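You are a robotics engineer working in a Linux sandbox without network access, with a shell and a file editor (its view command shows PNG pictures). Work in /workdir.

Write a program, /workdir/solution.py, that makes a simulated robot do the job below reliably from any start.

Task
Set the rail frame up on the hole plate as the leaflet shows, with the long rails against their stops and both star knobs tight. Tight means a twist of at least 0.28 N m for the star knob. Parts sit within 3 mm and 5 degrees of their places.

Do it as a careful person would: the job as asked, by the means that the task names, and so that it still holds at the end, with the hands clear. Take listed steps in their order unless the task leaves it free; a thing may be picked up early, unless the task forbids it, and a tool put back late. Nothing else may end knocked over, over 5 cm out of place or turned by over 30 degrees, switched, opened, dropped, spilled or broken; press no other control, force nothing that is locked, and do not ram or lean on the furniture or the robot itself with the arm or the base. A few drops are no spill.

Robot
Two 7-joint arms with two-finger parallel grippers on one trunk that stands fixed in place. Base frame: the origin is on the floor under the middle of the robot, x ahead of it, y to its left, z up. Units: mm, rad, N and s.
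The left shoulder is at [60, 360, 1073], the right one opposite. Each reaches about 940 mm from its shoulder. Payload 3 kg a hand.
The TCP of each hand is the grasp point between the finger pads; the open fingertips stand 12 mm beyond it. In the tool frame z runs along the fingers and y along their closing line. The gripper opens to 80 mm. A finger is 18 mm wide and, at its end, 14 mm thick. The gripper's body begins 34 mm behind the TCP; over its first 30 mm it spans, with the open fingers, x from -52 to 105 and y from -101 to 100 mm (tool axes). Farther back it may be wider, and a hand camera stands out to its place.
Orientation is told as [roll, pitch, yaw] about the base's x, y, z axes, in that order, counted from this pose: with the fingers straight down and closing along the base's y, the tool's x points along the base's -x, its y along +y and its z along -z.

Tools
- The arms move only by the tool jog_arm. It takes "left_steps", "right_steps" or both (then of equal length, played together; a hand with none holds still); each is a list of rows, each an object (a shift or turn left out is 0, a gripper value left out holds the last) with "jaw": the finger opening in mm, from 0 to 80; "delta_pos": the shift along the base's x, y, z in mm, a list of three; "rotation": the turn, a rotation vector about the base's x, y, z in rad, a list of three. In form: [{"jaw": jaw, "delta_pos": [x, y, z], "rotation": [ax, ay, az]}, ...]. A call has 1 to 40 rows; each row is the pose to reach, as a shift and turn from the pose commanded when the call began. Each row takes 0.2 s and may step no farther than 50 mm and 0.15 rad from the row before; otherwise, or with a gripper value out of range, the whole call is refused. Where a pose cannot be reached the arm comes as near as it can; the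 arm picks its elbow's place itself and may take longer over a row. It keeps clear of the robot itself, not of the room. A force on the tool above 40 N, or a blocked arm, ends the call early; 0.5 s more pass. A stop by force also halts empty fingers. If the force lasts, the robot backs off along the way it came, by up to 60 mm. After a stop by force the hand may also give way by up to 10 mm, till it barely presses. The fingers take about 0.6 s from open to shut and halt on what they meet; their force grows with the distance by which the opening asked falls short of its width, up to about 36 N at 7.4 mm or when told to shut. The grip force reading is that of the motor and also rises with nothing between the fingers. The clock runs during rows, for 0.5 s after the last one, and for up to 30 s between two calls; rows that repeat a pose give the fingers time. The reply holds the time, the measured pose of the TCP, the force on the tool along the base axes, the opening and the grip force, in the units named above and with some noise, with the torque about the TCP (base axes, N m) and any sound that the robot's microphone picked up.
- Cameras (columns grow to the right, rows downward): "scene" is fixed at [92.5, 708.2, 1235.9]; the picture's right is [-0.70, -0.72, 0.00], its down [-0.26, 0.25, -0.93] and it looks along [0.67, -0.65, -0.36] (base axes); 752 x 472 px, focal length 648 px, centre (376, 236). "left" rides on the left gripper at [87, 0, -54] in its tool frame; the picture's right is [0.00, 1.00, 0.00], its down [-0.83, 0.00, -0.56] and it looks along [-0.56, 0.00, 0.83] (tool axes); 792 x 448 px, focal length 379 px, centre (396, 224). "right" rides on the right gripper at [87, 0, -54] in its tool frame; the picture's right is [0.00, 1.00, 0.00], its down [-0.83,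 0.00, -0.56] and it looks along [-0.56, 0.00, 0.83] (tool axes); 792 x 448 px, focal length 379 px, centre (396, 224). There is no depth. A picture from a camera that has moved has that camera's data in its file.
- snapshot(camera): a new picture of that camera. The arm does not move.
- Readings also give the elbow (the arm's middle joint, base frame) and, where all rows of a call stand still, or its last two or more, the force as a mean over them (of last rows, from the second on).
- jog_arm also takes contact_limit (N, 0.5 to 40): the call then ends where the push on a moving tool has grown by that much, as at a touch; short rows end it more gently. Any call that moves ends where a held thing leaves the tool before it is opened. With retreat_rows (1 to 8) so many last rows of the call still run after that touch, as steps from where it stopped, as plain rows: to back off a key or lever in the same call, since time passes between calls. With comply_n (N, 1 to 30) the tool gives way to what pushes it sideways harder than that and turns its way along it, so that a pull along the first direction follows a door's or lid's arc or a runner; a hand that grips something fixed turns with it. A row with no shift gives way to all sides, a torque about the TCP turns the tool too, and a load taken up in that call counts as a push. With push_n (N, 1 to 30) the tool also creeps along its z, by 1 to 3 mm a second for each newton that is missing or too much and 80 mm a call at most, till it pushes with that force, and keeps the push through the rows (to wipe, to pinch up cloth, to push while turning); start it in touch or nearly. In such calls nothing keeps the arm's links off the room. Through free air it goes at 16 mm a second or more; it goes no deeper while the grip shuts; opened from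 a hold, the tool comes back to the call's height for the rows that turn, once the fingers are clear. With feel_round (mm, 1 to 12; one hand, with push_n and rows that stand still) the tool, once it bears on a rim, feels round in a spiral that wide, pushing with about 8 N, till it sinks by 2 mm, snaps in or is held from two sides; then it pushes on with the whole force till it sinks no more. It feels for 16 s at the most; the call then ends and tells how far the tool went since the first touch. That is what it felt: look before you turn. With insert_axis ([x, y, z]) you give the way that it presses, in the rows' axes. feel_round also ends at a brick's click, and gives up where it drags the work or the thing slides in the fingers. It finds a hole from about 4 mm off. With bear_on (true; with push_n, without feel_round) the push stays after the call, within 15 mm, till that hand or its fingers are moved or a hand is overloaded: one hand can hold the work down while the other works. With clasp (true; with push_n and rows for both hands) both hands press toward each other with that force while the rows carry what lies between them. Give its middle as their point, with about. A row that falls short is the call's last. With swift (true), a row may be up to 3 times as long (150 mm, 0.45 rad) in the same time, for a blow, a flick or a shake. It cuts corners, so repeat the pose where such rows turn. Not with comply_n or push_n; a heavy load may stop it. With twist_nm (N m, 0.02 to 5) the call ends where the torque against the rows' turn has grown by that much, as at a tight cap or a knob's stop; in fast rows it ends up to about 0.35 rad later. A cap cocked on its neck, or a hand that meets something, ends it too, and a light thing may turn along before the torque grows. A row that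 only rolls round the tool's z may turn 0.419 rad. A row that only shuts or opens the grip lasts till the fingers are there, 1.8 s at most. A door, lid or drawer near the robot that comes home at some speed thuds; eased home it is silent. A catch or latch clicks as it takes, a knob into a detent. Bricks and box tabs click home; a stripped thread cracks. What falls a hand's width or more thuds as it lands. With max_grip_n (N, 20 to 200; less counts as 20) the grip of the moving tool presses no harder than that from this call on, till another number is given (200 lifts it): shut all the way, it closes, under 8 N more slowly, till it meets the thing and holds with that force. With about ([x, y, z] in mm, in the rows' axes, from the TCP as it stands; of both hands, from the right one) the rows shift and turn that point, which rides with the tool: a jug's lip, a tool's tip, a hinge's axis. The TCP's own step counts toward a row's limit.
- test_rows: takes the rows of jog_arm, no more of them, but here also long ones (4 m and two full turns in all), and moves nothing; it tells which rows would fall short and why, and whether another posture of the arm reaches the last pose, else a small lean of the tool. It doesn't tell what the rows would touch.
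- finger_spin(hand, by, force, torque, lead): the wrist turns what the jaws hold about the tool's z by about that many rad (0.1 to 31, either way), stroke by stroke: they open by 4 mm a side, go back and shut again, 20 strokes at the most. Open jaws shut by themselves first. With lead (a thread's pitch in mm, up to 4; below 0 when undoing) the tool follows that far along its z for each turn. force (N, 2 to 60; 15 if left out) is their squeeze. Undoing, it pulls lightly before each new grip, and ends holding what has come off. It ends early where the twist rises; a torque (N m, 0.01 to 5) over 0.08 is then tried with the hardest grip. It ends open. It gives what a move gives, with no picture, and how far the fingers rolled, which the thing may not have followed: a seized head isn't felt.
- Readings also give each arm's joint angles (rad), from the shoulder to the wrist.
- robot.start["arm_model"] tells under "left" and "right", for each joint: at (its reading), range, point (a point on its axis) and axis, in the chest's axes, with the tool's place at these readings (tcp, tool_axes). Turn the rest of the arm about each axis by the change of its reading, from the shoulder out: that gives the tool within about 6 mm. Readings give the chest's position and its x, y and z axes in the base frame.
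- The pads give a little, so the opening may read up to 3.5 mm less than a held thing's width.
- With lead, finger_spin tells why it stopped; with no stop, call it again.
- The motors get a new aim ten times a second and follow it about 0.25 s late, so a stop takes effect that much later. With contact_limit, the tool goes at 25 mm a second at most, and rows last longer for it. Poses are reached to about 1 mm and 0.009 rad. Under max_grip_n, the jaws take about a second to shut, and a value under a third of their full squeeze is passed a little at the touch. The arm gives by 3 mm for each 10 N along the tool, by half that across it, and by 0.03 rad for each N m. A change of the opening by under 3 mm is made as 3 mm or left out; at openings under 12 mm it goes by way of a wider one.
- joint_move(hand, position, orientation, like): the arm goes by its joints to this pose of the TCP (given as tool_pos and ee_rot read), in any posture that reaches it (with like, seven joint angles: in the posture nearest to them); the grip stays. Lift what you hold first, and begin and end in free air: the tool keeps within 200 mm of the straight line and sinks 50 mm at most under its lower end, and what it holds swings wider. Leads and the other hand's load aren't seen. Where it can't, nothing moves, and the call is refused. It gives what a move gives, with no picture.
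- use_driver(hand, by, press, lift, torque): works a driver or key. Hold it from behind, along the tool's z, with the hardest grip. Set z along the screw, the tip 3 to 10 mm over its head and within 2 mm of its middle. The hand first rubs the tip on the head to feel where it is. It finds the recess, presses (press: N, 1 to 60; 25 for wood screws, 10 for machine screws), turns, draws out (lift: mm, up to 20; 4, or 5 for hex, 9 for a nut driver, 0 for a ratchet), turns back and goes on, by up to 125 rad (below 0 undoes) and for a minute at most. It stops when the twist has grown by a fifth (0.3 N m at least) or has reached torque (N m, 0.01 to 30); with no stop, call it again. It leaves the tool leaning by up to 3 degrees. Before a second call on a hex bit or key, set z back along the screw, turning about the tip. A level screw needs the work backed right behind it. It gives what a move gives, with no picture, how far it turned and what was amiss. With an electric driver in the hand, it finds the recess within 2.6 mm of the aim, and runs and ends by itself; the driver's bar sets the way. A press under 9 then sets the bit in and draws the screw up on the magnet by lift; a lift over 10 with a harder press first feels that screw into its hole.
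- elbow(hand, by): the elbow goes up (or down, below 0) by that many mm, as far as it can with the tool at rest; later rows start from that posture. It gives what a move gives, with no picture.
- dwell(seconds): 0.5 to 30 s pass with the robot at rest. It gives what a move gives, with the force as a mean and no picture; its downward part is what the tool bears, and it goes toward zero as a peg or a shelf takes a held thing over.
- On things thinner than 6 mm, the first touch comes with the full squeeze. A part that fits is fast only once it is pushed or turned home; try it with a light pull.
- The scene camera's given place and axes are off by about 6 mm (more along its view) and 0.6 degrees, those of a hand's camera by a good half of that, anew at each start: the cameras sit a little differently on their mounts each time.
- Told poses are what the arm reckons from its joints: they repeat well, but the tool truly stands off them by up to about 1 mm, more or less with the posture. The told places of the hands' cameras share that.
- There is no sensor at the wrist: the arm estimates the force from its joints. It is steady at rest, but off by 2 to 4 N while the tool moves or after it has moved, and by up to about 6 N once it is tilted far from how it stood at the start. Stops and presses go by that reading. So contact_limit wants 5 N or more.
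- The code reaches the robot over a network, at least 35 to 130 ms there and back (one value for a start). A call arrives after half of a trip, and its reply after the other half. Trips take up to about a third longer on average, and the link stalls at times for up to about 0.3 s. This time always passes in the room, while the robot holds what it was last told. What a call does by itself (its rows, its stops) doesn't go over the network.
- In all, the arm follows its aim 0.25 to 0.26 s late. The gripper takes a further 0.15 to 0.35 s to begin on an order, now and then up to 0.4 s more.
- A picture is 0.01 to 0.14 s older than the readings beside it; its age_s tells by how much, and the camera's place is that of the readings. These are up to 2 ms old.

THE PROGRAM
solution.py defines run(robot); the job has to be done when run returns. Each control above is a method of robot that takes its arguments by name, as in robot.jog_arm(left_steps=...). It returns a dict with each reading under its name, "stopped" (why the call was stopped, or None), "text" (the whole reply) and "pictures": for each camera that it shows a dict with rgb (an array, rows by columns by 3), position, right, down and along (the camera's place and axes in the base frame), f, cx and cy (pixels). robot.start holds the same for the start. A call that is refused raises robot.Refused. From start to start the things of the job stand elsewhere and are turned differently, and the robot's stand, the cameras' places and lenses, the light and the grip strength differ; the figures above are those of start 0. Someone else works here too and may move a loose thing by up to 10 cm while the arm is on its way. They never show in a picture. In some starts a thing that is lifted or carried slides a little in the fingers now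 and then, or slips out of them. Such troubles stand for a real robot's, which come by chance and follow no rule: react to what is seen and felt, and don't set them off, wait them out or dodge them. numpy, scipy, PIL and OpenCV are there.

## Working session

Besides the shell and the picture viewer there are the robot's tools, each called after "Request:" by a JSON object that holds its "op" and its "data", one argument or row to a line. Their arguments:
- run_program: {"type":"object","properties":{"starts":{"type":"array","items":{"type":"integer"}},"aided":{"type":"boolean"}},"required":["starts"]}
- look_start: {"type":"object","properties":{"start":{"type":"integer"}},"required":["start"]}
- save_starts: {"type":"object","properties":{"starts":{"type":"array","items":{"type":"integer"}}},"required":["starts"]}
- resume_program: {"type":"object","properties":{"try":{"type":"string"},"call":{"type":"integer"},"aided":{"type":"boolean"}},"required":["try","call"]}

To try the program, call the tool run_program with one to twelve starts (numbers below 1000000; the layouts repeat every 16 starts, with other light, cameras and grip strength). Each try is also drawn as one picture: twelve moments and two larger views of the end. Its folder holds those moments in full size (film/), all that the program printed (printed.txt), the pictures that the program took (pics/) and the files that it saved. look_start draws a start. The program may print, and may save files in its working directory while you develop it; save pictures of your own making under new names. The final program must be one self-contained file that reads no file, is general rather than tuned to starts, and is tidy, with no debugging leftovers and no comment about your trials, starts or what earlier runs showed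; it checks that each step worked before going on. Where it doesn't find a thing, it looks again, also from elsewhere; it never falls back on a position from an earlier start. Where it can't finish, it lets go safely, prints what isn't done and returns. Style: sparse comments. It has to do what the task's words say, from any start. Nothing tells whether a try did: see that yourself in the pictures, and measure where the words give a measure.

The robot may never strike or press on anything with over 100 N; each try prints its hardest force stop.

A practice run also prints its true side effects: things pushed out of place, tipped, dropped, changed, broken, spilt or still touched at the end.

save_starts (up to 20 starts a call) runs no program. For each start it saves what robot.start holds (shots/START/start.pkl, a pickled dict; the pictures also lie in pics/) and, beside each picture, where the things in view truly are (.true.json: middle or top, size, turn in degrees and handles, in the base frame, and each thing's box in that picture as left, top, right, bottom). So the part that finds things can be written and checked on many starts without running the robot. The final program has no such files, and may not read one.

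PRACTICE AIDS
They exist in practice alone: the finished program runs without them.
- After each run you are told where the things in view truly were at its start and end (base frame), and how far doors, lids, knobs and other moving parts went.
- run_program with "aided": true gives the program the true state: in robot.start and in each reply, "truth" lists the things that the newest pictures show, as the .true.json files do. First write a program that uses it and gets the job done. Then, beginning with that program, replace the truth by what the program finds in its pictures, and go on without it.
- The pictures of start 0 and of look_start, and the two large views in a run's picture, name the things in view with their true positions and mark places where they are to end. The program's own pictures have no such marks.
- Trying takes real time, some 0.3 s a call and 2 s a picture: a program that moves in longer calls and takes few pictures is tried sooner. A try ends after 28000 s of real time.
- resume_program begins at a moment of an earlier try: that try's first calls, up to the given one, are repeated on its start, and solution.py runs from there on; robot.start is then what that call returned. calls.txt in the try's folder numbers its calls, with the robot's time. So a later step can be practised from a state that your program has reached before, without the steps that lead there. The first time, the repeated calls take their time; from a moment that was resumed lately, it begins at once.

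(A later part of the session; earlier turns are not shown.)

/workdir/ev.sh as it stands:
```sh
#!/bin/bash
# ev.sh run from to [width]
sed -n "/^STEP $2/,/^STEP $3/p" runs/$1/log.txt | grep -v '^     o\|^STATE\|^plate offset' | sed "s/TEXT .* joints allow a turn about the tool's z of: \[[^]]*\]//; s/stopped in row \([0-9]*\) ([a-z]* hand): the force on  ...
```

Request:
{"op": "run_program", "data": {
  "starts": [240,241,242,243,244,245,246,247,248,249,250,251],
  "aided": true
}}

```text
start 240: the program ran to its end; ended at 1500 s after 628 calls; force stops 0; side effects: none; picture: runs/024_start240/film.png
truly, at the start (base frame, mm): stop pin middle [709.0, 314.0, 775.0], turned -92.0 degrees; stop pin middle [708.0, 264.0, 775.0], turned -92.0 degrees; stop pin middle [759.0, 312.0, 775.0], turned -92.0 degrees; stop pin middle [758.0, 262.0, 775.0], turned -92.0 degrees; stop pin middle [809.0, 311.0, 775.0], turned -92.0 degrees; stop pin middle [807.0, 261.0, 775.0], turned -92.0 degrees; earth post middle [857.0, 259.0, 778.0], turned -92.0 degrees; long frame rail middle [575.0, 163.0, 755.0], turned -91.0 degrees; short frame rail middle [697.0, -326.0, 755.0], turned 2.0 degrees; clamp bar middle [806.0, -411.0, 756.0], turned -7.0 degrees; thrust washer middle [672.0, -394.0, 754.0], turned -97.0 degrees; long frame rail middle [594.0, -244.0, 755.0], turned -86.0 degrees; short frame rail middle [830.0, -296.0, 755.0], turned 20.0 degrees; clamp bar middle [799.0, -465.0, 756.0], turned -7.0 degrees; thrust washer middle [665.0, -449.0, 754.0], turned -97.0 degrees; star knob middle [743.0, 386.0, 757.0], turned -96.0 degrees
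truly, at the end (base frame, mm): stop pin middle [680.0, -145.0, 777.0], turned -123.0 degrees; stop pin middle [880.0, 105.0, 777.0], turned -132.0 degrees; stop pin middle [830.0, 155.0, 777.0], turned -101.0 degrees; stop pin middle [680.0, 105.0, 777.0], turned -141.0 degrees; stop pin middle [880.0, -145.0, 777.0], turned -124.0 degrees; stop pin middle [730.0, 155.0, 777.0], turned -130.0 degrees; earth post middle [780.0, -195.0, 780.0], turned -135.0 degrees; long frame rail middle [712.0, -19.0, 783.0], turned -90.0 degrees; short frame rail middle [779.0, 54.0, 783.0], turned 1.0 degrees; clamp bar middle [780.0, -95.0, 804.0], turned 0.0 degrees; thrust washer middle [780.0, -95.0, 814.0], turned 53.0 degrees; long frame rail middle [848.0, -19.0, 783.0], turned 90.0 degrees; short frame rail middle [780.0, -96.0, 783.0], turned 0.0 degrees; clamp bar middle [780.0, 55.0, 804.0], turned 0.0 degrees; thrust washer middle [780.0, 55.0, 814.0], turned 27.0 degrees; star knob middle [780.0, 55.0, 835.0], turned 177.0 degrees
Setback: DROP stop pin.
Setback: DROP earth post.
Setback: DROP short rail.
Setback: DROP long rail.
Setback: DROP clamp bar.
Setback: DROP washer.
Setback: the washer slipped out of the fingers.
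Setback: DROP star knob.

start 241: the program ran to its end; ended at 1524 s after 649 calls; force stops 0; side effects: none; picture: runs/024_start241/film.png
truly, at the start (base frame, mm): stop pin middle [726.0, 282.0, 775.0], turned -84.0 degrees; stop pin middle [732.0, 233.0, 775.0], turned -84.0 degrees; stop pin middle [776.0, 288.0, 775.0], turned -84.0 degrees; stop pin middle [781.0, 238.0, 775.0], turned -84.0 degrees; stop pin middle [826.0, 293.0, 775.0], turned -84.0 degrees; stop pin middle [831.0, 243.0, 775.0], turned -84.0 degrees; earth post middle [881.0, 249.0, 778.0], turned -84.0 degrees; long frame rail middle [622.0, 153.0, 755.0], turned -89.0 degrees; short frame rail middle [676.0, -299.0, 755.0], turned -2.0 degrees; clamp bar middle [810.0, -372.0, 756.0], turned 3.0 degrees; thrust washer middle [675.0, -379.0, 754.0], turned -87.0 degrees; long frame rail middle [584.0, -207.0, 755.0], turned -93.0 degrees; short frame rail middle [853.0, -250.0, 755.0], turned -13.0 degrees; clamp bar middle [813.0, -427.0, 756.0], turned 3.0 degrees; thrust washer middle [678.0, -434.0, 754.0], turned -87.0 degrees; star knob middle [611.0, 371.0, 757.0], turned -54.0 degrees
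truly, at the end (base frame, mm): stop pin middle [880.0, 105.0, 777.0], turned -93.0 degrees; stop pin middle [679.0, -145.0, 777.0], turned -101.0 degrees; stop pin middle [680.0, 105.0, 777.0], turned -91.0 degrees; stop pin middle [830.0, 155.0, 777.0], turned -94.0 degrees; stop pin middle [730.0, 155.0, 777.0], turned -83.0 degrees; stop pin middle [880.0, -145.0, 777.0], turned -124.0 degrees; long frame rail middle [712.0, -20.0, 783.0], turned -90.0 degrees; short frame rail middle [780.0, 54.0, 783.0], turned 0.0 degrees; clamp bar middle [781.0, 55.0, 804.0], turned 0.0 degrees; long frame rail middle [848.0, -19.0, 783.0], turned -90.0 degrees; short frame rail middle [780.0, -96.0, 783.0], turned 0.0 degrees; clamp bar middle [780.0, -95.0, 804.0], turned 0.0 degrees; thrust washer middle [780.0, -95.0, 814.0], turned 103.0 degrees; star knob middle [780.0, 55.0, 835.0], turned -137.0 degrees; star knob middle [780.0, -95.0, 835.0], turned -163.0 degrees; bar rest middle [771.0, -401.0, 748.0], turned -87.0 degrees
Setback: DROP stop pin.
Setback: DROP earth post.
Setback: DROP short rail.
Setback: DROP long rail.
Setback: DROP clamp bar.
Setback: DROP washer.
Setback: DROP star knob.

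start 242: the program ran to its end; ended at 2350 s after 956 calls; force stops 1, the hardest at 46 N; side effects: none; picture: runs/024_start242/film.png
truly, at the start (base frame, mm): stop pin middle [710.0, 299.0, 775.0], turned -80.0 degrees; stop pin middle [718.0, 249.0, 775.0], turned -80.0 degrees; stop pin middle [759.0, 307.0, 775.0], turned -80.0 degrees; stop pin middle [767.0, 258.0, 775.0], turned -80.0 degrees; stop pin middle [808.0, 315.0, 775.0], turned -80.0 degrees; stop pin middle [817.0, 266.0, 775.0], turned -80.0 degrees; earth post middle [866.0, 274.0, 778.0], turned -80.0 degrees; long frame rail middle [592.0, 179.0, 755.0], turned -94.0 degrees; short frame rail middle [700.0, -264.0, 755.0], turned 8.0 degrees; clamp bar middle [863.0, -393.0, 756.0], turned 2.0 degrees; thrust washer middle [728.0, -398.0, 754.0], turned -88.0 degrees; long frame rail middle [610.0, -197.0, 755.0], turned -89.0 degrees; short frame rail middle [820.0, -331.0, 755.0], turned 1.0 degrees; clamp bar middle [865.0, -448.0, 756.0], turned 2.0 degrees; thrust washer middle [730.0, -453.0, 754.0], turned -88.0 degrees; star knob middle [743.0, 390.0, 757.0], turned -88.0 degrees
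truly, at the end (base frame, mm): stop pin middle [880.0, 105.0, 777.0], turned -92.0 degrees; stop pin middle [680.0, -145.0, 777.0], turned -108.0 degrees; stop pin middle [680.0, 105.0, 777.0], turned -89.0 degrees; stop pin middle [830.0, 155.0, 777.0], turned -79.0 degrees; stop pin middle [730.0, 155.0, 777.0], turned -81.0 degrees; stop pin middle [880.0, -145.0, 777.0], turned -124.0 degrees; earth post middle [780.0, -196.0, 780.0], turned -130.0 degrees; long frame rail middle [712.0, -19.0, 783.0], turned -90.0 degrees; short frame rail middle [780.0, 54.0, 783.0], turned 1.0 degrees; clamp bar middle [780.0, 55.0, 804.0], turned 3.0 degrees; long frame rail middle [848.0, -19.0, 783.0], turned 90.0 degrees; short frame rail middle [779.0, -96.0, 783.0], turned 179.0 degrees; clamp bar middle [719.0, -4.0, 804.0], turned -41.0 degrees; thrust washer middle [780.0, -95.0, 802.0], turned 77.0 degrees; star knob middle [780.0, 55.0, 835.0], turned -151.0 degrees; star knob middle [780.0, -95.0, 835.0], turned -91.0 degrees
Setback: DROP stop pin.
Setback: DROP earth post.
Setback: DROP short rail.
Setback: the short rail slipped out of the fingers.
Setback: DROP long rail.
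Setback: DROP clamp bar.
right clamp bar FAILED there is no room to set the clamp bar down
While clearing away: there is no room to set the clamp bar down.
Setback: DROP washer.
Setback: the washer does not sit on its place.
Setback: the washer slipped out of the fingers.
Setback: the washer does not sit on its place.
Setback: the washer does not sit on its place.
Setback: the washer does not sit on its place.
Setback: the washer does not sit on its place.
right washer FAILED it failed six times
Setback: DROP star knob.

start 243: the program ran to its end; ended at 1397 s after 597 calls; force stops 0; side effects: none; picture: runs/024_start243/film.png
truly, at the start (base frame, mm): stop pin middle [717.0, 270.0, 775.0], turned -74.0 degrees; stop pin middle [731.0, 222.0, 775.0], turned -74.0 degrees; stop pin middle [765.0, 283.0, 775.0], turned -74.0 degrees; stop pin middle [779.0, 235.0, 775.0], turned -74.0 degrees; stop pin middle [813.0, 297.0, 775.0], turned -74.0 degrees; stop pin middle [827.0, 249.0, 775.0], turned -74.0 degrees; earth post middle [875.0, 263.0, 778.0], turned -74.0 degrees; long frame rail middle [586.0, 195.0, 755.0], turned -93.0 degrees; short frame rail middle [686.0, -298.0, 755.0], turned -19.0 degrees; clamp bar middle [846.0, -402.0, 756.0], turned 4.0 degrees; thrust washer middle [712.0, -411.0, 754.0], turned -86.0 degrees; long frame rail middle [592.0, -220.0, 755.0], turned -91.0 degrees; short frame rail middle [827.0, -315.0, 755.0], turned -9.0 degrees; clamp bar middle [850.0, -457.0, 756.0], turned 4.0 degrees; thrust washer middle [715.0, -466.0, 754.0], turned -86.0 degrees; star knob middle [705.0, 394.0, 757.0], turned -100.0 degrees
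truly, at the end (base frame, mm): stop pin middle [880.0, 105.0, 777.0], turned -65.0 degrees; stop pin middle [679.0, -145.0, 777.0], turned -101.0 degrees; stop pin middle [680.0, 105.0, 777.0], turned -53.0 degrees; stop pin middle [830.0, 155.0, 777.0], turned -82.0 degrees; stop pin middle [730.0, 155.0, 777.0], turned -56.0 degrees; stop pin middle [880.0, -145.0, 777.0], turned -124.0 degrees; earth post middle [780.0, -195.0, 780.0], turned -119.0 degrees; long frame rail middle [712.0, -20.0, 783.0], turned -90.0 degrees; short frame rail middle [780.0, 55.0, 783.0], turned 0.0 degrees; clamp bar middle [780.0, 55.0, 804.0], turned 0.0 degrees; thrust washer middle [780.0, 55.0, 814.0], turned -47.0 degrees; long frame rail middle [848.0, -19.0, 783.0], turned 90.0 degrees; short frame rail middle [780.0, -95.0, 783.0], turned 0.0 degrees; clamp bar middle [780.0, -95.0, 804.0], turned 0.0 degrees; thrust washer middle [780.0, -95.0, 814.0], turned -62.0 degrees; star knob middle [780.0, 55.0, 835.0], turned -178.0 degrees
Setback: DROP stop pin.
Setback: DROP earth post.
Setback: DROP short rail.
Setback: DROP clamp bar.
Setback: DROP washer.
Setback: DROP star knob.

start 244: the program ran to its end; ended at 11370 s after 5082 calls; force stops 0; side effects: none; picture: runs/024_start244/film.png
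truly, at the start (base frame, mm): stop pin middle [780.0, 313.0, 775.0], turned -112.0 degrees; stop pin middle [761.0, 267.0, 775.0], turned -112.0 degrees; stop pin middle [826.0, 294.0, 775.0], turned -112.0 degrees; stop pin middle [808.0, 248.0, 775.0], turned -112.0 degrees; stop pin middle [873.0, 275.0, 775.0], turned -112.0 degrees; stop pin middle [854.0, 229.0, 775.0], turned -112.0 degrees; earth post middle [900.0, 210.0, 778.0], turned -112.0 degrees; long frame rail middle [591.0, 196.0, 755.0], turned -83.0 degrees; short frame rail middle [700.0, -248.0, 755.0], turned 0.0 degrees; clamp bar middle [834.0, -421.0, 756.0], turned -26.0 degrees; thrust washer middle [713.0, -361.0, 754.0], turned -116.0 degrees; long frame rail middle [611.0, -183.0, 755.0], turned -90.0 degrees; short frame rail middle [843.0, -259.0, 755.0], turned 23.0 degrees; clamp bar middle [810.0, -470.0, 756.0], turned -26.0 degrees; thrust washer middle [689.0, -410.0, 754.0], turned -116.0 degrees; star knob middle [681.0, 343.0, 757.0], turned -112.0 degrees
truly, at the end (base frame, mm): stop pin middle [680.0, -146.0, 777.0], turned 157.0 degrees; stop pin middle [880.0, 104.0, 777.0], turned -142.0 degrees; stop pin middle [830.0, 155.0, 777.0], turned -121.0 degrees; stop pin middle [680.0, 105.0, 777.0], turned -142.0 degrees; stop pin middle [880.0, -145.0, 777.0], turned -158.0 degrees; stop pin middle [730.0, 154.0, 777.0], turned -131.0 degrees; earth post middle [780.0, -195.0, 780.0], turned -146.0 degrees; long frame rail middle [591.0, 196.0, 755.0], turned -83.0 degrees; short frame rail middle [781.0, 54.0, 783.0], turned 6.0 degrees; clamp bar middle [759.0, -496.0, 755.0], turned -21.0 degrees; thrust washer middle [780.0, -96.0, 802.0], turned -73.0 degrees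; long frame rail middle [713.0, -24.0, 783.0], turned -15.0 degrees; short frame rail middle [779.0, -96.0, 783.0], turned -6.0 degrees; clamp bar middle [588.0, -533.0, 746.0], turned -68.0 degrees; thrust washer middle [780.0, 55.0, 802.0], turned 85.0 degrees; star knob middle [780.0, 55.0, 835.0], turned -141.0 degrees
Setback: DROP stop pin.
Setback: DROP earth post.
Setback: DROP short rail.
Setback: DROP long rail.
far long rail FAILED there is no room to set the long rail down
While clearing away: there is no room to set the long rail down.
Setback: there is no way to grip the long rail.
Setback: there is no way to grip the long rail.
Setback: there is no way to grip the long rail.
Setback: there is no way to grip the long rail.
Setback: there is no way to grip the long rail.
Setback: there is no way to grip the long rail.
near long rail FAILED it failed six times
long rails against their stops EXC ValueError('zero-size array to reduction operation maximum which has no identity')
Setback: the clamp bar could not be taken.
Setback: the clamp bar could not be taken.
Setback: there is no way to grip the clamp bar.
Setback: there is no way to grip the clamp bar.
Setback: there is no way to grip the clamp bar.
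Setback: there is no way to grip the clamp bar.
left clamp bar FAILED it failed six times
Setback: the clamp bar could not be taken.
Setback: there is no way to grip the clamp bar.
Setback: there is no way to grip the clamp bar.
Setback: there is no way to grip the clamp bar.
Setback: there is no way to grip the clamp bar.
Setback: there is no way to grip the clamp bar.
right clamp bar FAILED it failed six times
Setback: DROP washer.
Setback: the washer does not sit on its place.
Setback: the washer does not sit on its place.
Setback: the washer does not sit on its place.
Setback: the washer does not sit on its place.
Setback: the washer does not sit on its place.
Setback: the washer does not sit on its place.
Setback: the washer does not sit on its place.
right washer FAILED it failed six times
long rails still against their stops EXC ValueError('zero-size array to reduction operation maximum which has no identity')
Setback: DROP star knob.
Setback: the left hand did not get where it was sent.
Setback: the left hand did not get where it was sent.
Setback: the left hand did not get where it was sent.
Setback: the left hand did not get where it was sent.
Setback: the left hand did not get where it was sent.
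right star knob FAILED it failed six times

start 245: the program ran to its end; ended at 1452 s after 615 calls; force stops 0; side effects: none; picture: runs/024_start245/film.png
truly, at the start (base frame, mm): stop pin middle [722.0, 290.0, 775.0], turned -76.0 degrees; stop pin middle [734.0, 241.0, 775.0], turned -76.0 degrees; stop pin middle [771.0, 302.0, 775.0], turned -76.0 degrees; stop pin middle [783.0, 253.0, 775.0], turned -76.0 degrees; stop pin middle [820.0, 314.0, 775.0], turned -76.0 degrees; stop pin middle [831.0, 265.0, 775.0], turned -76.0 degrees; earth post middle [880.0, 277.0, 778.0], turned -76.0 degrees; long frame rail middle [633.0, 203.0, 755.0], turned -95.0 degrees; short frame rail middle [688.0, -263.0, 755.0], turned 9.0 degrees; clamp bar middle [799.0, -404.0, 756.0], turned -13.0 degrees; thrust washer middle [668.0, -373.0, 754.0], turned -103.0 degrees; long frame rail middle [584.0, -139.0, 755.0], turned -85.0 degrees; short frame rail middle [838.0, -302.0, 755.0], turned -2.0 degrees; clamp bar middle [786.0, -457.0, 756.0], turned -13.0 degrees; thrust washer middle [655.0, -426.0, 754.0], turned -103.0 degrees; star knob middle [678.0, 412.0, 757.0], turned -123.0 degrees
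truly, at the end (base frame, mm): stop pin middle [880.0, 104.0, 777.0], turned -69.0 degrees; stop pin middle [680.0, -145.0, 777.0], turned -106.0 degrees; stop pin middle [680.0, 105.0, 777.0], turned -144.0 degrees; stop pin middle [830.0, 155.0, 777.0], turned -84.0 degrees; stop pin middle [730.0, 155.0, 777.0], turned -79.0 degrees; stop pin middle [880.0, -145.0, 777.0], turned -124.0 degrees; earth post middle [780.0, -195.0, 780.0], turned -121.0 degrees; long frame rail middle [712.0, -20.0, 783.0], turned -90.0 degrees; short frame rail middle [780.0, 54.0, 783.0], turned 0.0 degrees; clamp bar middle [781.0, -95.0, 804.0], turned -180.0 degrees; thrust washer middle [780.0, -95.0, 814.0], turned -83.0 degrees; long frame rail middle [848.0, -19.0, 783.0], turned 90.0 degrees; short frame rail middle [780.0, -95.0, 783.0], turned 0.0 degrees; clamp bar middle [779.0, 54.0, 804.0], turned 0.0 degrees; thrust washer middle [780.0, 55.0, 814.0], turned -73.0 degrees; star knob middle [780.0, 55.0, 835.0], turned 147.0 degrees
Setback: DROP stop pin.
Setback: DROP earth post.
Setback: DROP short rail.
Setback: DROP clamp bar.
Setback: DROP washer.
Setback: DROP star knob.

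start 246: the program ran to its end; ended at 2419 s after 997 calls; force stops 0; side effects: none; picture: runs/024_start246/film.png
truly, at the start (base frame, mm): stop pin middle [735.0, 298.0, 775.0], turned -106.0 degrees; stop pin middle [722.0, 250.0, 775.0], turned -106.0 degrees; stop pin middle [783.0, 285.0, 775.0], turned -106.0 degrees; stop pin middle [770.0, 236.0, 775.0], turned -106.0 degrees; stop pin middle [831.0, 271.0, 775.0], turned -106.0 degrees; stop pin middle [818.0, 223.0, 775.0], turned -106.0 degrees; earth post middle [866.0, 210.0, 778.0], turned -106.0 degrees; long frame rail middle [604.0, 155.0, 755.0], turned -88.0 degrees; short frame rail middle [681.0, -282.0, 755.0], turned 23.0 degrees; clamp bar middle [832.0, -427.0, 756.0], turned -23.0 degrees; thrust washer middle [708.0, -373.0, 754.0], turned -113.0 degrees; long frame rail middle [577.0, -215.0, 755.0], turned -92.0 degrees; short frame rail middle [843.0, -297.0, 755.0], turned 3.0 degrees; clamp bar middle [811.0, -477.0, 756.0], turned -23.0 degrees; thrust washer middle [686.0, -424.0, 754.0], turned -113.0 degrees; star knob middle [611.0, 375.0, 757.0], turned -110.0 degrees
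truly, at the end (base frame, mm): stop pin middle [680.0, -145.0, 777.0], turned -136.0 degrees; stop pin middle [880.0, 105.0, 777.0], turned -145.0 degrees; stop pin middle [830.0, 155.0, 777.0], turned -115.0 degrees; stop pin middle [680.0, 105.0, 777.0], turned -145.0 degrees; stop pin middle [880.0, -145.0, 777.0], turned -142.0 degrees; stop pin middle [730.0, 155.0, 777.0], turned -133.0 degrees; earth post middle [780.0, -195.0, 780.0], turned -151.0 degrees; long frame rail middle [712.0, -20.0, 783.0], turned -90.0 degrees; short frame rail middle [779.0, 55.0, 783.0], turned 1.0 degrees; clamp bar middle [781.0, -95.0, 804.0], turned -180.0 degrees; thrust washer middle [780.0, -96.0, 814.0], turned -92.0 degrees; long frame rail middle [848.0, -20.0, 783.0], turned 90.0 degrees; short frame rail middle [780.0, -96.0, 783.0], turned 0.0 degrees; clamp bar middle [781.0, 55.0, 804.0], turned 0.0 degrees; thrust washer middle [759.0, -60.0, 772.0], turned -102.0 degrees; star knob middle [780.0, 55.0, 835.0], turned -141.0 degrees
Setback: DROP stop pin.
Setback: DROP earth post.
Setback: DROP short rail.
Setback: DROP long rail.
Setback: DROP clamp bar.
Setback: DROP washer.
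Setback: there is no way to grip the washer.
left washer FAILED the washer was not found
Setback: DROP star knob.

start 247: the program ran to its end; ended at 2791 s after 1093 calls; force stops 0; side effects: fx knob1 on the floor; picture: runs/024_start247/film.png
truly, at the start (base frame, mm): stop pin middle [672.0, 284.0, 775.0], turned -77.0 degrees; stop pin middle [683.0, 236.0, 775.0], turned -77.0 degrees; stop pin middle [721.0, 296.0, 775.0], turned -77.0 degrees; stop pin middle [732.0, 247.0, 775.0], turned -77.0 degrees; stop pin middle [769.0, 307.0, 775.0], turned -77.0 degrees; stop pin middle [781.0, 258.0, 775.0], turned -77.0 degrees; earth post middle [829.0, 270.0, 778.0], turned -77.0 degrees; long frame rail middle [584.0, 215.0, 755.0], turned -92.0 degrees; short frame rail middle [717.0, -285.0, 755.0], turned -6.0 degrees; clamp bar middle [878.0, -371.0, 756.0], turned -4.0 degrees; thrust washer middle [744.0, -361.0, 754.0], turned -94.0 degrees; long frame rail middle [579.0, -175.0, 755.0], turned -91.0 degrees; short frame rail middle [836.0, -267.0, 755.0], turned 25.0 degrees; clamp bar middle [874.0, -425.0, 756.0], turned -4.0 degrees; thrust washer middle [740.0, -416.0, 754.0], turned -94.0 degrees; star knob middle [704.0, 403.0, 757.0], turned -92.0 degrees
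truly, at the end (base frame, mm): stop pin middle [793.0, 218.0, 752.0], turned -107.0 degrees; stop pin middle [679.0, -145.0, 777.0], turned -101.0 degrees; stop pin middle [680.0, 105.0, 777.0], turned -81.0 degrees; stop pin middle [830.0, 155.0, 777.0], turned -85.0 degrees; stop pin middle [730.0, 155.0, 777.0], turned -79.0 degrees; earth post middle [780.0, -196.0, 780.0], turned -119.0 degrees; long frame rail middle [712.0, -19.0, 783.0], turned -90.0 degrees; short frame rail middle [781.0, -95.0, 783.0], turned 179.0 degrees; clamp bar middle [781.0, -95.0, 804.0], turned 0.0 degrees; thrust washer middle [780.0, -95.0, 814.0], turned -81.0 degrees; long frame rail middle [852.0, -20.0, 783.0], turned -92.0 degrees; short frame rail middle [836.0, -267.0, 755.0], turned 25.0 degrees; clamp bar middle [780.0, 55.0, 804.0], turned 0.0 degrees; thrust washer middle [780.0, 54.0, 814.0], turned -43.0 degrees; star knob middle [780.0, 55.0, 835.0], turned 123.0 degrees; pin block middle [751.0, 277.0, 753.0], turned -77.0 degrees
Setback: DROP stop pin.
Setback: there is no way to grip the stop pin.
Setback: there is no way to grip the stop pin.
Setback: there is no way to grip the stop pin.
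Setback: there is no way to grip the stop pin.
Setback: there is no way to grip the stop pin.
stop pin 1 FAILED it failed six times
Setback: DROP earth post.
Setback: the short rail slipped out of the fingers.
Setback: the left hand did not get where it was sent.
Setback: the left hand did not get where it was sent.
Setback: the left hand did not get where it was sent.
Setback: the left hand did not get where it was sent.
Setback: the left hand did not get where it was sent.
left short rail FAILED it failed six times
While clearing away: the left hand did not get where it was sent.
Setback: DROP short rail.
Setback: the short rail slipped out of the fingers.
Setback: DROP long rail.
Setback: a long rail is not seen in its slot.
Setback: a long rail is not seen in its slot.
Setback: a long rail is not seen in its slot.
Setback: a long rail is not seen in its slot.
Setback: a long rail is not seen in its slot.
Setback: a long rail is not seen in its slot.
long rails against their stops FAILED it failed six times
Setback: DROP clamp bar.
Setback: DROP washer.
Setback: a long rail is not seen in its slot.
Setback: a long rail is not seen in its slot.
Setback: a long rail is not seen in its slot.
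Setback: a long rail is not seen in its slot.
Setback: a long rail is not seen in its slot.
Setback: a long rail is not seen in its slot.
long rails still against their stops FAILED it failed six times
Setback: DROP star knob.
Setback: the star knob slipped out of the fingers.
right star knob FAILED the star knob was not found
the last check FAILED not seen in place: long rail

start 248: the program ran to its end; ended at 1440 s after 598 calls; force stops 0; side effects: none; picture: runs/024_start248/film.png
truly, at the start (base frame, mm): stop pin middle [659.0, 309.0, 775.0], turned -90.0 degrees; stop pin middle [659.0, 259.0, 775.0], turned -90.0 degrees; stop pin middle [709.0, 308.0, 775.0], turned -90.0 degrees; stop pin middle [709.0, 258.0, 775.0], turned -90.0 degrees; stop pin middle [759.0, 308.0, 775.0], turned -90.0 degrees; stop pin middle [759.0, 258.0, 775.0], turned -90.0 degrees; earth post middle [809.0, 258.0, 778.0], turned -90.0 degrees; long frame rail middle [584.0, 198.0, 755.0], turned -93.0 degrees; short frame rail middle [698.0, -276.0, 755.0], turned 3.0 degrees; clamp bar middle [878.0, -386.0, 756.0], turned 24.0 degrees; thrust washer middle [755.0, -440.0, 754.0], turned -66.0 degrees; long frame rail middle [583.0, -200.0, 755.0], turned -92.0 degrees; short frame rail middle [839.0, -292.0, 755.0], turned -11.0 degrees; clamp bar middle [900.0, -436.0, 756.0], turned 24.0 degrees; thrust washer middle [777.0, -490.0, 754.0], turned -66.0 degrees; star knob middle [706.0, 394.0, 757.0], turned -115.0 degrees
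truly, at the end (base frame, mm): stop pin middle [679.0, -145.0, 777.0], turned -124.0 degrees; stop pin middle [880.0, 105.0, 777.0], turned -111.0 degrees; stop pin middle [830.0, 155.0, 777.0], turned -100.0 degrees; stop pin middle [680.0, 105.0, 777.0], turned -101.0 degrees; stop pin middle [880.0, -145.0, 777.0], turned -141.0 degrees; stop pin middle [730.0, 155.0, 777.0], turned -101.0 degrees; long frame rail middle [712.0, -20.0, 783.0], turned -90.0 degrees; short frame rail middle [781.0, 55.0, 783.0], turned -1.0 degrees; clamp bar middle [781.0, 55.0, 804.0], turned 0.0 degrees; thrust washer middle [780.0, 54.0, 814.0], turned 112.0 degrees; long frame rail middle [848.0, -19.0, 783.0], turned 90.0 degrees; short frame rail middle [780.0, -95.0, 783.0], turned 0.0 degrees; clamp bar middle [780.0, -95.0, 804.0], turned 0.0 degrees; thrust washer middle [780.0, -96.0, 814.0], turned -37.0 degrees; star knob middle [780.0, 55.0, 835.0], turned -174.0 degrees; star knob middle [780.0, -95.0, 835.0], turned -97.0 degrees
Setback: DROP stop pin.
Setback: DROP earth post.
Setback: DROP short rail.
Setback: DROP clamp bar.
Setback: DROP washer.
Setback: DROP star knob.

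start 249: the program ran to its end; ended at 3965 s after 1434 calls; force stops 1, the hardest at 44 N; side effects: none; picture: runs/024_start249/film.png
truly, at the start (base frame, mm): stop pin middle [658.0, 269.0, 775.0], turned -86.0 degrees; stop pin middle [661.0, 219.0, 775.0], turned -86.0 degrees; stop pin middle [708.0, 272.0, 775.0], turned -86.0 degrees; stop pin middle [711.0, 222.0, 775.0], turned -86.0 degrees; stop pin middle [758.0, 275.0, 775.0], turned -86.0 degrees; stop pin middle [761.0, 225.0, 775.0], turned -86.0 degrees; earth post middle [811.0, 228.0, 778.0], turned -86.0 degrees; long frame rail middle [580.0, 167.0, 755.0], turned -95.0 degrees; short frame rail middle [722.0, -289.0, 755.0], turned 0.0 degrees; clamp bar middle [846.0, -400.0, 756.0], turned 4.0 degrees; thrust washer middle [712.0, -411.0, 754.0], turned -86.0 degrees; long frame rail middle [594.0, -186.0, 755.0], turned -83.0 degrees; short frame rail middle [855.0, -276.0, 755.0], turned -20.0 degrees; clamp bar middle [851.0, -455.0, 756.0], turned 4.0 degrees; thrust washer middle [716.0, -465.0, 754.0], turned -86.0 degrees; star knob middle [708.0, 406.0, 757.0], turned -114.0 degrees
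truly, at the end (base frame, mm): stop pin middle [880.0, 105.0, 777.0], turned -144.0 degrees; stop pin middle [680.0, -146.0, 777.0], turned -106.0 degrees; stop pin middle [680.0, 105.0, 777.0], turned -145.0 degrees; stop pin middle [830.0, 155.0, 777.0], turned -86.0 degrees; stop pin middle [730.0, 155.0, 777.0], turned -135.0 degrees; stop pin middle [880.0, -145.0, 777.0], turned -118.0 degrees; earth post middle [780.0, -195.0, 780.0], turned -129.0 degrees; long frame rail middle [712.0, -20.0, 783.0], turned -90.0 degrees; short frame rail middle [781.0, 55.0, 783.0], turned -1.0 degrees; clamp bar middle [780.0, 54.0, 804.0], turned 0.0 degrees; thrust washer middle [763.0, 18.0, 772.0], turned -44.0 degrees; long frame rail middle [848.0, -19.0, 783.0], turned -90.0 degrees; short frame rail middle [780.0, -96.0, 783.0], turned 0.0 degrees; clamp bar middle [780.0, -95.0, 804.0], turned 0.0 degrees; thrust washer middle [780.0, -95.0, 814.0], turned -65.0 degrees; star knob middle [780.0, 55.0, 835.0], turned -142.0 degrees
Setback: DROP stop pin.
Setback: DROP earth post.
Setback: DROP short rail.
Setback: the short rail slipped out of the fingers.
Setback: DROP clamp bar.
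Setback: DROP washer.
Setback: there is no way to grip the washer.
left washer FAILED the washer was not found
Setback: DROP star knob.

start 250: the program ran to its end; ended at 1691 s after 700 calls; force stops 0; side effects: none; picture: runs/024_start250/film.png
truly, at the start (base frame, mm): stop pin middle [737.0, 317.0, 775.0], turned -109.0 degrees; stop pin middle [721.0, 270.0, 775.0], turned -109.0 degrees; stop pin middle [785.0, 301.0, 775.0], turned -109.0 degrees; stop pin middle [768.0, 253.0, 775.0], turned -109.0 degrees; stop pin middle [832.0, 284.0, 775.0], turned -109.0 degrees; stop pin middle [816.0, 237.0, 775.0], turned -109.0 degrees; earth post middle [863.0, 221.0, 778.0], turned -109.0 degrees; long frame rail middle [577.0, 203.0, 755.0], turned -89.0 degrees; short frame rail middle [700.0, -276.0, 755.0], turned -6.0 degrees; clamp bar middle [822.0, -394.0, 756.0], turned -11.0 degrees; thrust washer middle [689.0, -368.0, 754.0], turned -101.0 degrees; long frame rail middle [594.0, -209.0, 755.0], turned -96.0 degrees; short frame rail middle [821.0, -277.0, 755.0], turned 5.0 degrees; clamp bar middle [811.0, -448.0, 756.0], turned -11.0 degrees; thrust washer middle [679.0, -422.0, 754.0], turned -101.0 degrees; star knob middle [729.0, 436.0, 757.0], turned -60.0 degrees
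truly, at the end (base frame, mm): stop pin middle [680.0, -145.0, 777.0], turned -140.0 degrees; stop pin middle [880.0, 105.0, 777.0], turned -140.0 degrees; stop pin middle [830.0, 155.0, 777.0], turned -119.0 degrees; stop pin middle [680.0, 105.0, 777.0], turned -139.0 degrees; stop pin middle [880.0, -145.0, 777.0], turned -146.0 degrees; stop pin middle [730.0, 155.0, 777.0], turned -129.0 degrees; long frame rail middle [712.0, -20.0, 783.0], turned -90.0 degrees; short frame rail middle [780.0, 55.0, 783.0], turned 0.0 degrees; clamp bar middle [780.0, -95.0, 804.0], turned 0.0 degrees; thrust washer middle [780.0, -95.0, 814.0], turned -80.0 degrees; long frame rail middle [848.0, -19.0, 783.0], turned 90.0 degrees; short frame rail middle [779.0, -96.0, 783.0], turned 0.0 degrees; clamp bar middle [780.0, 56.0, 804.0], turned 0.0 degrees; thrust washer middle [781.0, 55.0, 814.0], turned 30.0 degrees; star knob middle [780.0, 55.0, 835.0], turned 20.0 degrees; star knob middle [780.0, -95.0, 835.0], turned 174.0 degrees
Setback: DROP stop pin.
Setback: DROP earth post.
Setback: DROP short rail.
Setback: DROP long rail.
Setback: DROP clamp bar.
Setback: DROP washer.
Setback: DROP star knob.

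start 251: the program ran to its end; ended at 1570 s after 643 calls; force stops 0; side effects: none; picture: runs/024_start251/film.png
truly, at the start (base frame, mm): stop pin middle [702.0, 308.0, 775.0], turned -97.0 degrees; stop pin middle [695.0, 258.0, 775.0], turned -97.0 degrees; stop pin middle [751.0, 302.0, 775.0], turned -97.0 degrees; stop pin middle [745.0, 252.0, 775.0], turned -97.0 degrees; stop pin middle [801.0, 295.0, 775.0], turned -97.0 degrees; stop pin middle [795.0, 246.0, 775.0], turned -97.0 degrees; earth post middle [844.0, 240.0, 778.0], turned -97.0 degrees; long frame rail middle [603.0, 230.0, 755.0], turned -86.0 degrees; short frame rail middle [706.0, -288.0, 755.0], turned 3.0 degrees; clamp bar middle [847.0, -411.0, 756.0], turned -10.0 degrees; thrust washer middle [714.0, -387.0, 754.0], turned -100.0 degrees; long frame rail middle [592.0, -192.0, 755.0], turned -82.0 degrees; short frame rail middle [906.0, -267.0, 755.0], turned 5.0 degrees; clamp bar middle [837.0, -466.0, 756.0], turned -10.0 degrees; thrust washer middle [704.0, -441.0, 754.0], turned -100.0 degrees; star knob middle [701.0, 424.0, 757.0], turned -80.0 degrees
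truly, at the end (base frame, mm): stop pin middle [680.0, -145.0, 777.0], turned -124.0 degrees; stop pin middle [880.0, 105.0, 777.0], turned -137.0 degrees; stop pin middle [830.0, 155.0, 777.0], turned -106.0 degrees; stop pin middle [680.0, 105.0, 777.0], turned -134.0 degrees; stop pin middle [880.0, -145.0, 777.0], turned -128.0 degrees; stop pin middle [730.0, 155.0, 777.0], turned -111.0 degrees; earth post middle [780.0, -195.0, 780.0], turned -142.0 degrees; long frame rail middle [712.0, -20.0, 783.0], turned -90.0 degrees; short frame rail middle [779.0, 54.0, 783.0], turned 0.0 degrees; clamp bar middle [780.0, -94.0, 804.0], turned 0.0 degrees; thrust washer middle [780.0, -95.0, 814.0], turned -77.0 degrees; long frame rail middle [848.0, -19.0, 783.0], turned -90.0 degrees; short frame rail middle [780.0, -94.0, 783.0], turned 0.0 degrees; clamp bar middle [781.0, 55.0, 804.0], turned 0.0 degrees; star knob middle [780.0, 55.0, 835.0], turned -163.0 degrees; star knob middle [780.0, -95.0, 835.0], turned 119.0 degrees
Setback: DROP stop pin.
Setback: DROP earth post.
Setback: DROP short rail.
Setback: DROP clamp bar.
Setback: DROP washer.
Setback: DROP star knob.
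```

```bash
cd /workdir; ./ev.sh 024_start242 'right clamp' 'left washer' 170 | sed -n '8,70p'; echo ------; ./ev.sh 024_start244 'far long' 'near long' 170 | sed -n '8,75p'
```

```text
 1148.2 r jog 5 [ 83.02 -428.23 25.89] F [1.3, 2.1, -3.8] jaw 25.1 24.8 
 1152.0 r jog 16 [ 22.55 -167.78 83.59] F [0.9, 1.5, -4.1] jaw 25.1 24.8 
DROP clamp bar [ 22.55 -167.78 83.59]
 1153.2 r jog 2 [ 22.55 -168.28 83.69] F [1.1, 0.4, -0.1] jaw 32.9 0.0 
 TRUTH clamp bar [ 1. 75. 36.] 0.0 tilt 0
 TRUTH clamp bar [ 32. -165. 25.] -10.0 tilt 88
SETBACK DROP clamp bar
 1157.3 r jog 3 [ 22.35 -169.18 134.99] F [2.0, 0.4, -1.1] jaw 32.9 0.1 
 1158.9 r jog 5 [ -7.35 -167.51 190.19] F [1.2, 1.9, -1.9] jaw 80.0 0.0 
refind washer [ -52.06 -377.93 -17.89] [ 0.52 -0.66 0.01] 0.46 True
refind washer [ -50.27 -433.24 -17.99] [ 0.51 -0.69 0.01] 0.47 True
 1162.6 r jog 3 [ 6.13 -225.34 134.46] F [1.1, 2.6, -2.5] jaw 80.0 0.1 
 1164.3 r jog 5 [ 5.71 -104.7 135.15] F [1.0, 1.0, -1.2] jaw 80.0 0.0 
examine clamp bar [ 35.17 -171.22 41.1 ] -> [ 31.43 -170.42 25.32] axis [ 0.16 0.99 -0.03] [np.float64(0.75)] [True, True, True] False True
 1167.1 r jog 8 [ -25.7 -154.69 84.27] F [2.9, -1.2, -1.2] jaw 23.0 0.1 
refind clamp bar [ 31. -170.08 25.4 ] [-0.43 0.34 0.08] 0.93 True
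 1168.9 r jog 4 c14 [ -26.97 -153.74 63.27] F [0.3, -1.0, -0.3] jaw 23.0 0.0 
 1170.7 r jog 6 c9.0 [ -26.77 -154.84 41.57] F [1.1, 0.0, 0.0] jaw 23.0 0.1 
 1172.0 r jog 2 [ -26.67 -154.74 41.67] F [1.2, 0.5, -0.1] jaw 12.0 24.9 
 1173.6 r jog 5 [ -26.97 -155.24 68.67] F [2.8, -0.5, -5.1] jaw 12.0 25.4 
grip clamp bar [-0.05 -0.15 0.25] [-0.1 2.76 1.75] 0.98 1.01
meeting [-129.86 15.66 124.81] [ 0.58 0.49 -0.65] [-68.34 12.82 136.04] [-0.38 -0.66 -0.65] (np.float64(487.9219007405898), np.float64(2.4512432479249227)) (np.float64(68
 1178.3 r jog 16 [-130.28 16.17 124.71] F [2.6, 1.5, -6.1] jaw 12.0 24.9 
 1185.2 l jog 31 [-19.52 98.42 220.61] F [-0.5, 2.7, 0.0] jaw 35.9 0.0 
 1187.0 l jog 6 [-57.09 31.9 155.81] F [1.7, 2.2, 0.3] jaw 35.9 0.1 
 1189.1 l jog 7 c9.0 [-68.48 13.34 136.47] F [1.2, 3.5, 2.1] jaw 35.9 0.0 
 1190.5 l jog 2 [-68.49 13.54 136.27] F [1.7, 2.9, 1.5] jaw 25.1 25.2 
 1191.9 r jog 2 [-129.98 16.27 124.81] F [0.5, 2.6, -1.0] jaw 23.0 0.0 
 1193.4 r jog 5 [-147.41 1.31 144.21] F [0.9, 2.6, -1.5] jaw 23.0 0.0 
 1195.0 r jog 5 [-206.43 -47.05 209.01] F [1.9, 4.8, -2.9] jaw 23.0 0.1 
 1206.2 r jog 40 [-292.94 -419.74 251.81] F [1.6, -1.3, 0.3] jaw 23.0 0.1 
 1208.6 r jog 9 [-310.11 -489.8 260.21] F [3.4, 0.4, -1.3] jaw 23.0 0.1 
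FAILED there is no room to set the clamp bar down
 1211.7 l jog 34 c9.0 [-68.09 14.24 88.37] F [1.1, 3.3, 0.3] jaw 24.8 24.9 TOUCH12
 1212.8 l jog 25 c9.0 [-67.79 14.14 85.77] F [1.4, 4.7, 0.1] jaw 24.8 24.9 TOUCH3
 1214.1 l jog 24 c9.0 [-66.89 15.25 82.37] F [1.7, 6.2, 0.2] jaw 24.8 25.2 TOUCH3
 1215.5 l jog 2 [-67.39 14.74 83.77] F [1.7, 5.8, 1.3] jaw 35.9 0.2 
 1217.0 l jog 5 [-67.78 13.04 125.67] F [0.3, 2.5, -0.6] jaw 35.9 0.1 
 1223.8 l jog 31 [-310.4 490.02 259.97] F [-0.8, 0.1, 0.0] jaw 35.9 0.1 
STEP left washer 1224
------
 647.5 r jog 2 [-168.15 -162.2 0.09] F [-0.7, -0.5, 2.7] jaw 40.0 36.2 
 649.1 r jog 5 [-167.75 -162.5 27.09] F [1.1, 0.5, -5.0] jaw 39.8 36.0 
 652.6 r jog 14 [ 32.95 -154.98 115.19] F [0.1, 0.1, -3.3] jaw 39.8 36.2 
DROP long rail [ 32.95 -154.98 115.19]
 654.0 r jog 2 [ 33.25 -154.78 115.59] F [0.5, 0.3, -0.1] jaw 47.8 0.1 
 TRUTH long frame rail [-189. 216. -13.] -83.0 tilt 0
 TRUTH short frame rail [ 1. 74. 15.] 0.0 tilt 0
 TRUTH long frame rail [ 48. -186. 29.] -80.0 tilt 88
 TRUTH short frame rail [ 0. -76. 15.] 0.0 tilt 0
SETBACK DROP long rail
 657.8 r jog 2 [ 33.15 -154.78 134.39] F [1.0, -0.2, -0.9] jaw 47.8 0.1 
 666.5 r jog 40 [ 4.45 -154.79 189.19] F [0.3, 0.1, 0.2] jaw 79.7 0.0 
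 667.7 r jog 3 [ 3.35 -154.59 190.69] F [-0.4, -0.3, -0.2] jaw 79.7 0.1 
refind clamp bar [ 54.09 -400.19 -18.02] [-0.19 -0.08 0.04] 0.91 True
refind washer [ -91.39 -389.82 -18.02] [0. 0.34 0.02] 0.69 True
 682.4 r jog 6 [ -1.15 -305.44 134.62] F [-0.4, 0.7, -0.9] jaw 79.7 0.0 
 684.2 r jog 5 [ -0.58 -185.05 135.5 ] F [0.7, -1.1, -0.4] jaw 79.7 0.1 
examine long rail [ 14.55 -248.28 49.86] -> [ 16.51 -263.98 40.53] axis [ 0.97 0.19 -0.12] [np.float64(0.48), np.float64(0.24)] [True, False, True] True True
 686.7 r jog 3 [ 19.24 -261.17 134.85] F [0.6, 0.2, -0.6] jaw 79.7 0.0 
 688.5 r jog 5 [ 19.34 -140.91 134.41] F [0.7, -2.1, 0.6] jaw 79.7 0.0 
examine long rail [ 34.75 -203.65 22.21] -> [ 33.11 -201.13 30.56] axis [ 0.98 0.19 -0.09] [np.float64(0.67)] [True, True, True] False True
 693.8 r jog 19 [ 44.18 -168.8 89.78] F [1.4, 0.6, 0.3] jaw 40.8 0.0 
refind long rail [ 30.86 -187.08 30.49] [-2.25 14.06 -0.06] 0.83 True
 695.4 r jog 3 [ 39.58 -169.03 135.56] F [0.9, -0.2, 0.8] jaw 40.8 0.0 
 696.8 r jog 4 [ 46.09 -183.33 81.96] F [0.7, -1.5, 0.5] jaw 40.8 0.1 
refind long rail [ 30.85 -184.83 30.49] [-0.01 2.24 -0.01] 0.85 True
 698.6 r jog 4 c14 [ 46.84 -180.71 61.38] F [0.2, 0.3, 0.9] jaw 40.8 0.1 
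 700.4 r jog 6 c9.0 [ 46.54 -180.41 40.38] F [0.6, -0.2, 0.6] jaw 40.8 0.2 
 701.6 r jog 2 [ 46.74 -180.81 41.58] F [-1.7, -1.2, 2.3] jaw 30.3 36.1 
 703.3 r jog 5 [ 46.44 -180.51 67.98] F [0.6, 0.1, -3.8] jaw 29.9 36.2 
 711.1 r jog 35 [-181.86 -134.03 28.08] F [0.4, -0.3, -2.9] jaw 29.9 35.7 
grip long rail [-0.21 -0. -0.57] [ 0.19 -8.96 -2.36] 0.61 0.88
 713.7 r jog 8 c7 [-182. -134.12 5.3 ] F [-0.1, -1.3, -1.9] jaw 29.9 35.8 
 715.1 r jog 2 [-182. -133.82 5.1 ] F [0.2, -1.1, -0.4] jaw 41.0 0.1 
 716.7 r jog 5 [-182.1 -134.32 47.4 ] F [1.3, 0.1, -1.6] jaw 41.0 0.1 
refind long rail [-166.29 -129.99 -8.02] [ 0.71 0.01 -0.02] 0.74 True
 718.1 r jog 3 [-181.77 -133.97 134.63] F [0.0, 0.6, -2.1] jaw 41.0 0.1 
 725.3 r jog 33 [-182.68 -58.17 42.03] F [1.9, -0.7, 0.8] jaw 41.0 0.0 
refind long rail [-166.61 -130. -8.07] [-0.32 -0. -0.05] 0.77 True
 727.2 r jog 4 c14 [-181.65 -58.38 19.69] F [1.0, -0.7, 1.9] jaw 41.0 0.1 
 728.8 r jog 5 c9.0 [-182.45 -59.08 0.19] F [1.4, -0.3, 1.3] jaw 41.0 0.0 
 730.2 r jog 2 [-182.45 -59.18 0.19] F [1.3, -0.4, 1.3] jaw 29.9 36.4 
 731.8 r jog 5 [-182.55 -58.78 26.89] F [0.2, -1.1, -2.8] jaw 29.9 35.7 
grip long rail [0. 0.19 0.41] [ -0.17 -47.33 -4.62] 0.81 0.89
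meeting [ -6.54 -16.98 126.66] [ 0.14 0.72 -0.68] [-68.66 18.94 115.58] [ 0.14 -0.72 -0.68] (np.float64(624.9817258774249), np.float64(-0.17892038870441918)) (np.float64(
 738.5 r jog 27 [ -6.65 -16.86 125.98] F [-0.2, -2.3, -4.9] jaw 29.9 36.7 
 747.2 l jog 40 [-142.76 209.33 217.06] F [-0.6, -2.6, -1.9] jaw 50.7 0.1 
 751.0 l jog 15 [-85.64 114.07 202.46] F [-3.2, -1.1, -2.1] jaw 50.7 0.0 
 753.0 l jog 7 [-73.07 40.49 134.56] F [-1.3, -0.6, -1.2] jaw 50.7 0.1 
 755.2 l jog 7 c9.0 [-68.66 18.85 114.64] F [-2.1, -0.1, -1.4] jaw 50.7 0.1 
 756.9 l jog 2 [-68.56 18.75 114.94] F [-3.5, -1.2, -2.1] jaw 40.0 36.4 
 758.1 r jog 2 [ -6.65 -17.16 126.88] F [1.0, -1.1, -1.9] jaw 41.0 0.0 
 759.7 r jog 5 [-10.85 -38.86 146.58] F [0.7, -0.1, -0.9] jaw 41.0 0.2 
 761.3 r jog 5 [ -24.55 -110.66 215.38] F [1.8, 0.0, -1.7] jaw 41.0 0.0 
 767.1 r jog 26 [-309.92 -490.39 259.68] F [0.9, 1.4, -0.4] jaw 41.0 0.1 
FAILED there is no room to set the long rail down
 770.6 l jog 30 c9.0 [-69.16 19.15 53.44] F [-0.3, -1.6, -2.3] jaw 40.0 36.3 TOUCH14
 771.9 l jog 18 c9.0 [-68.36 19.45 50.24] F [-1.4, -2.1, -1.4] jaw 40.0 35.8 TOUCH3
 773.3 l jog 17 c9.0 [-68.46 18.85 49.04] F [-2.9, -0.9, -2.5] jaw 40.0 35.9 TOUCH3
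 774.5 l jog 2 [-67.96 19.85 49.84] F [-2.8, 0.2, -2.3] jaw 50.8 0.1 
 776.1 l jog 5 [-68.46 19.45 90.84] F [-1.7, -0.9, -3.2] jaw 50.8 0.2 
 784.7 l jog 40 [-244.15 360.95 225.94] F [0.1, -1.4, -0.4] jaw 50.8 0.1 
 788.5 l jog 16 [-310.15 489.5 260.54] F [-0.3, -0.6, -1.1] jaw 50.8 0.0 
STEP near long rail 788
```

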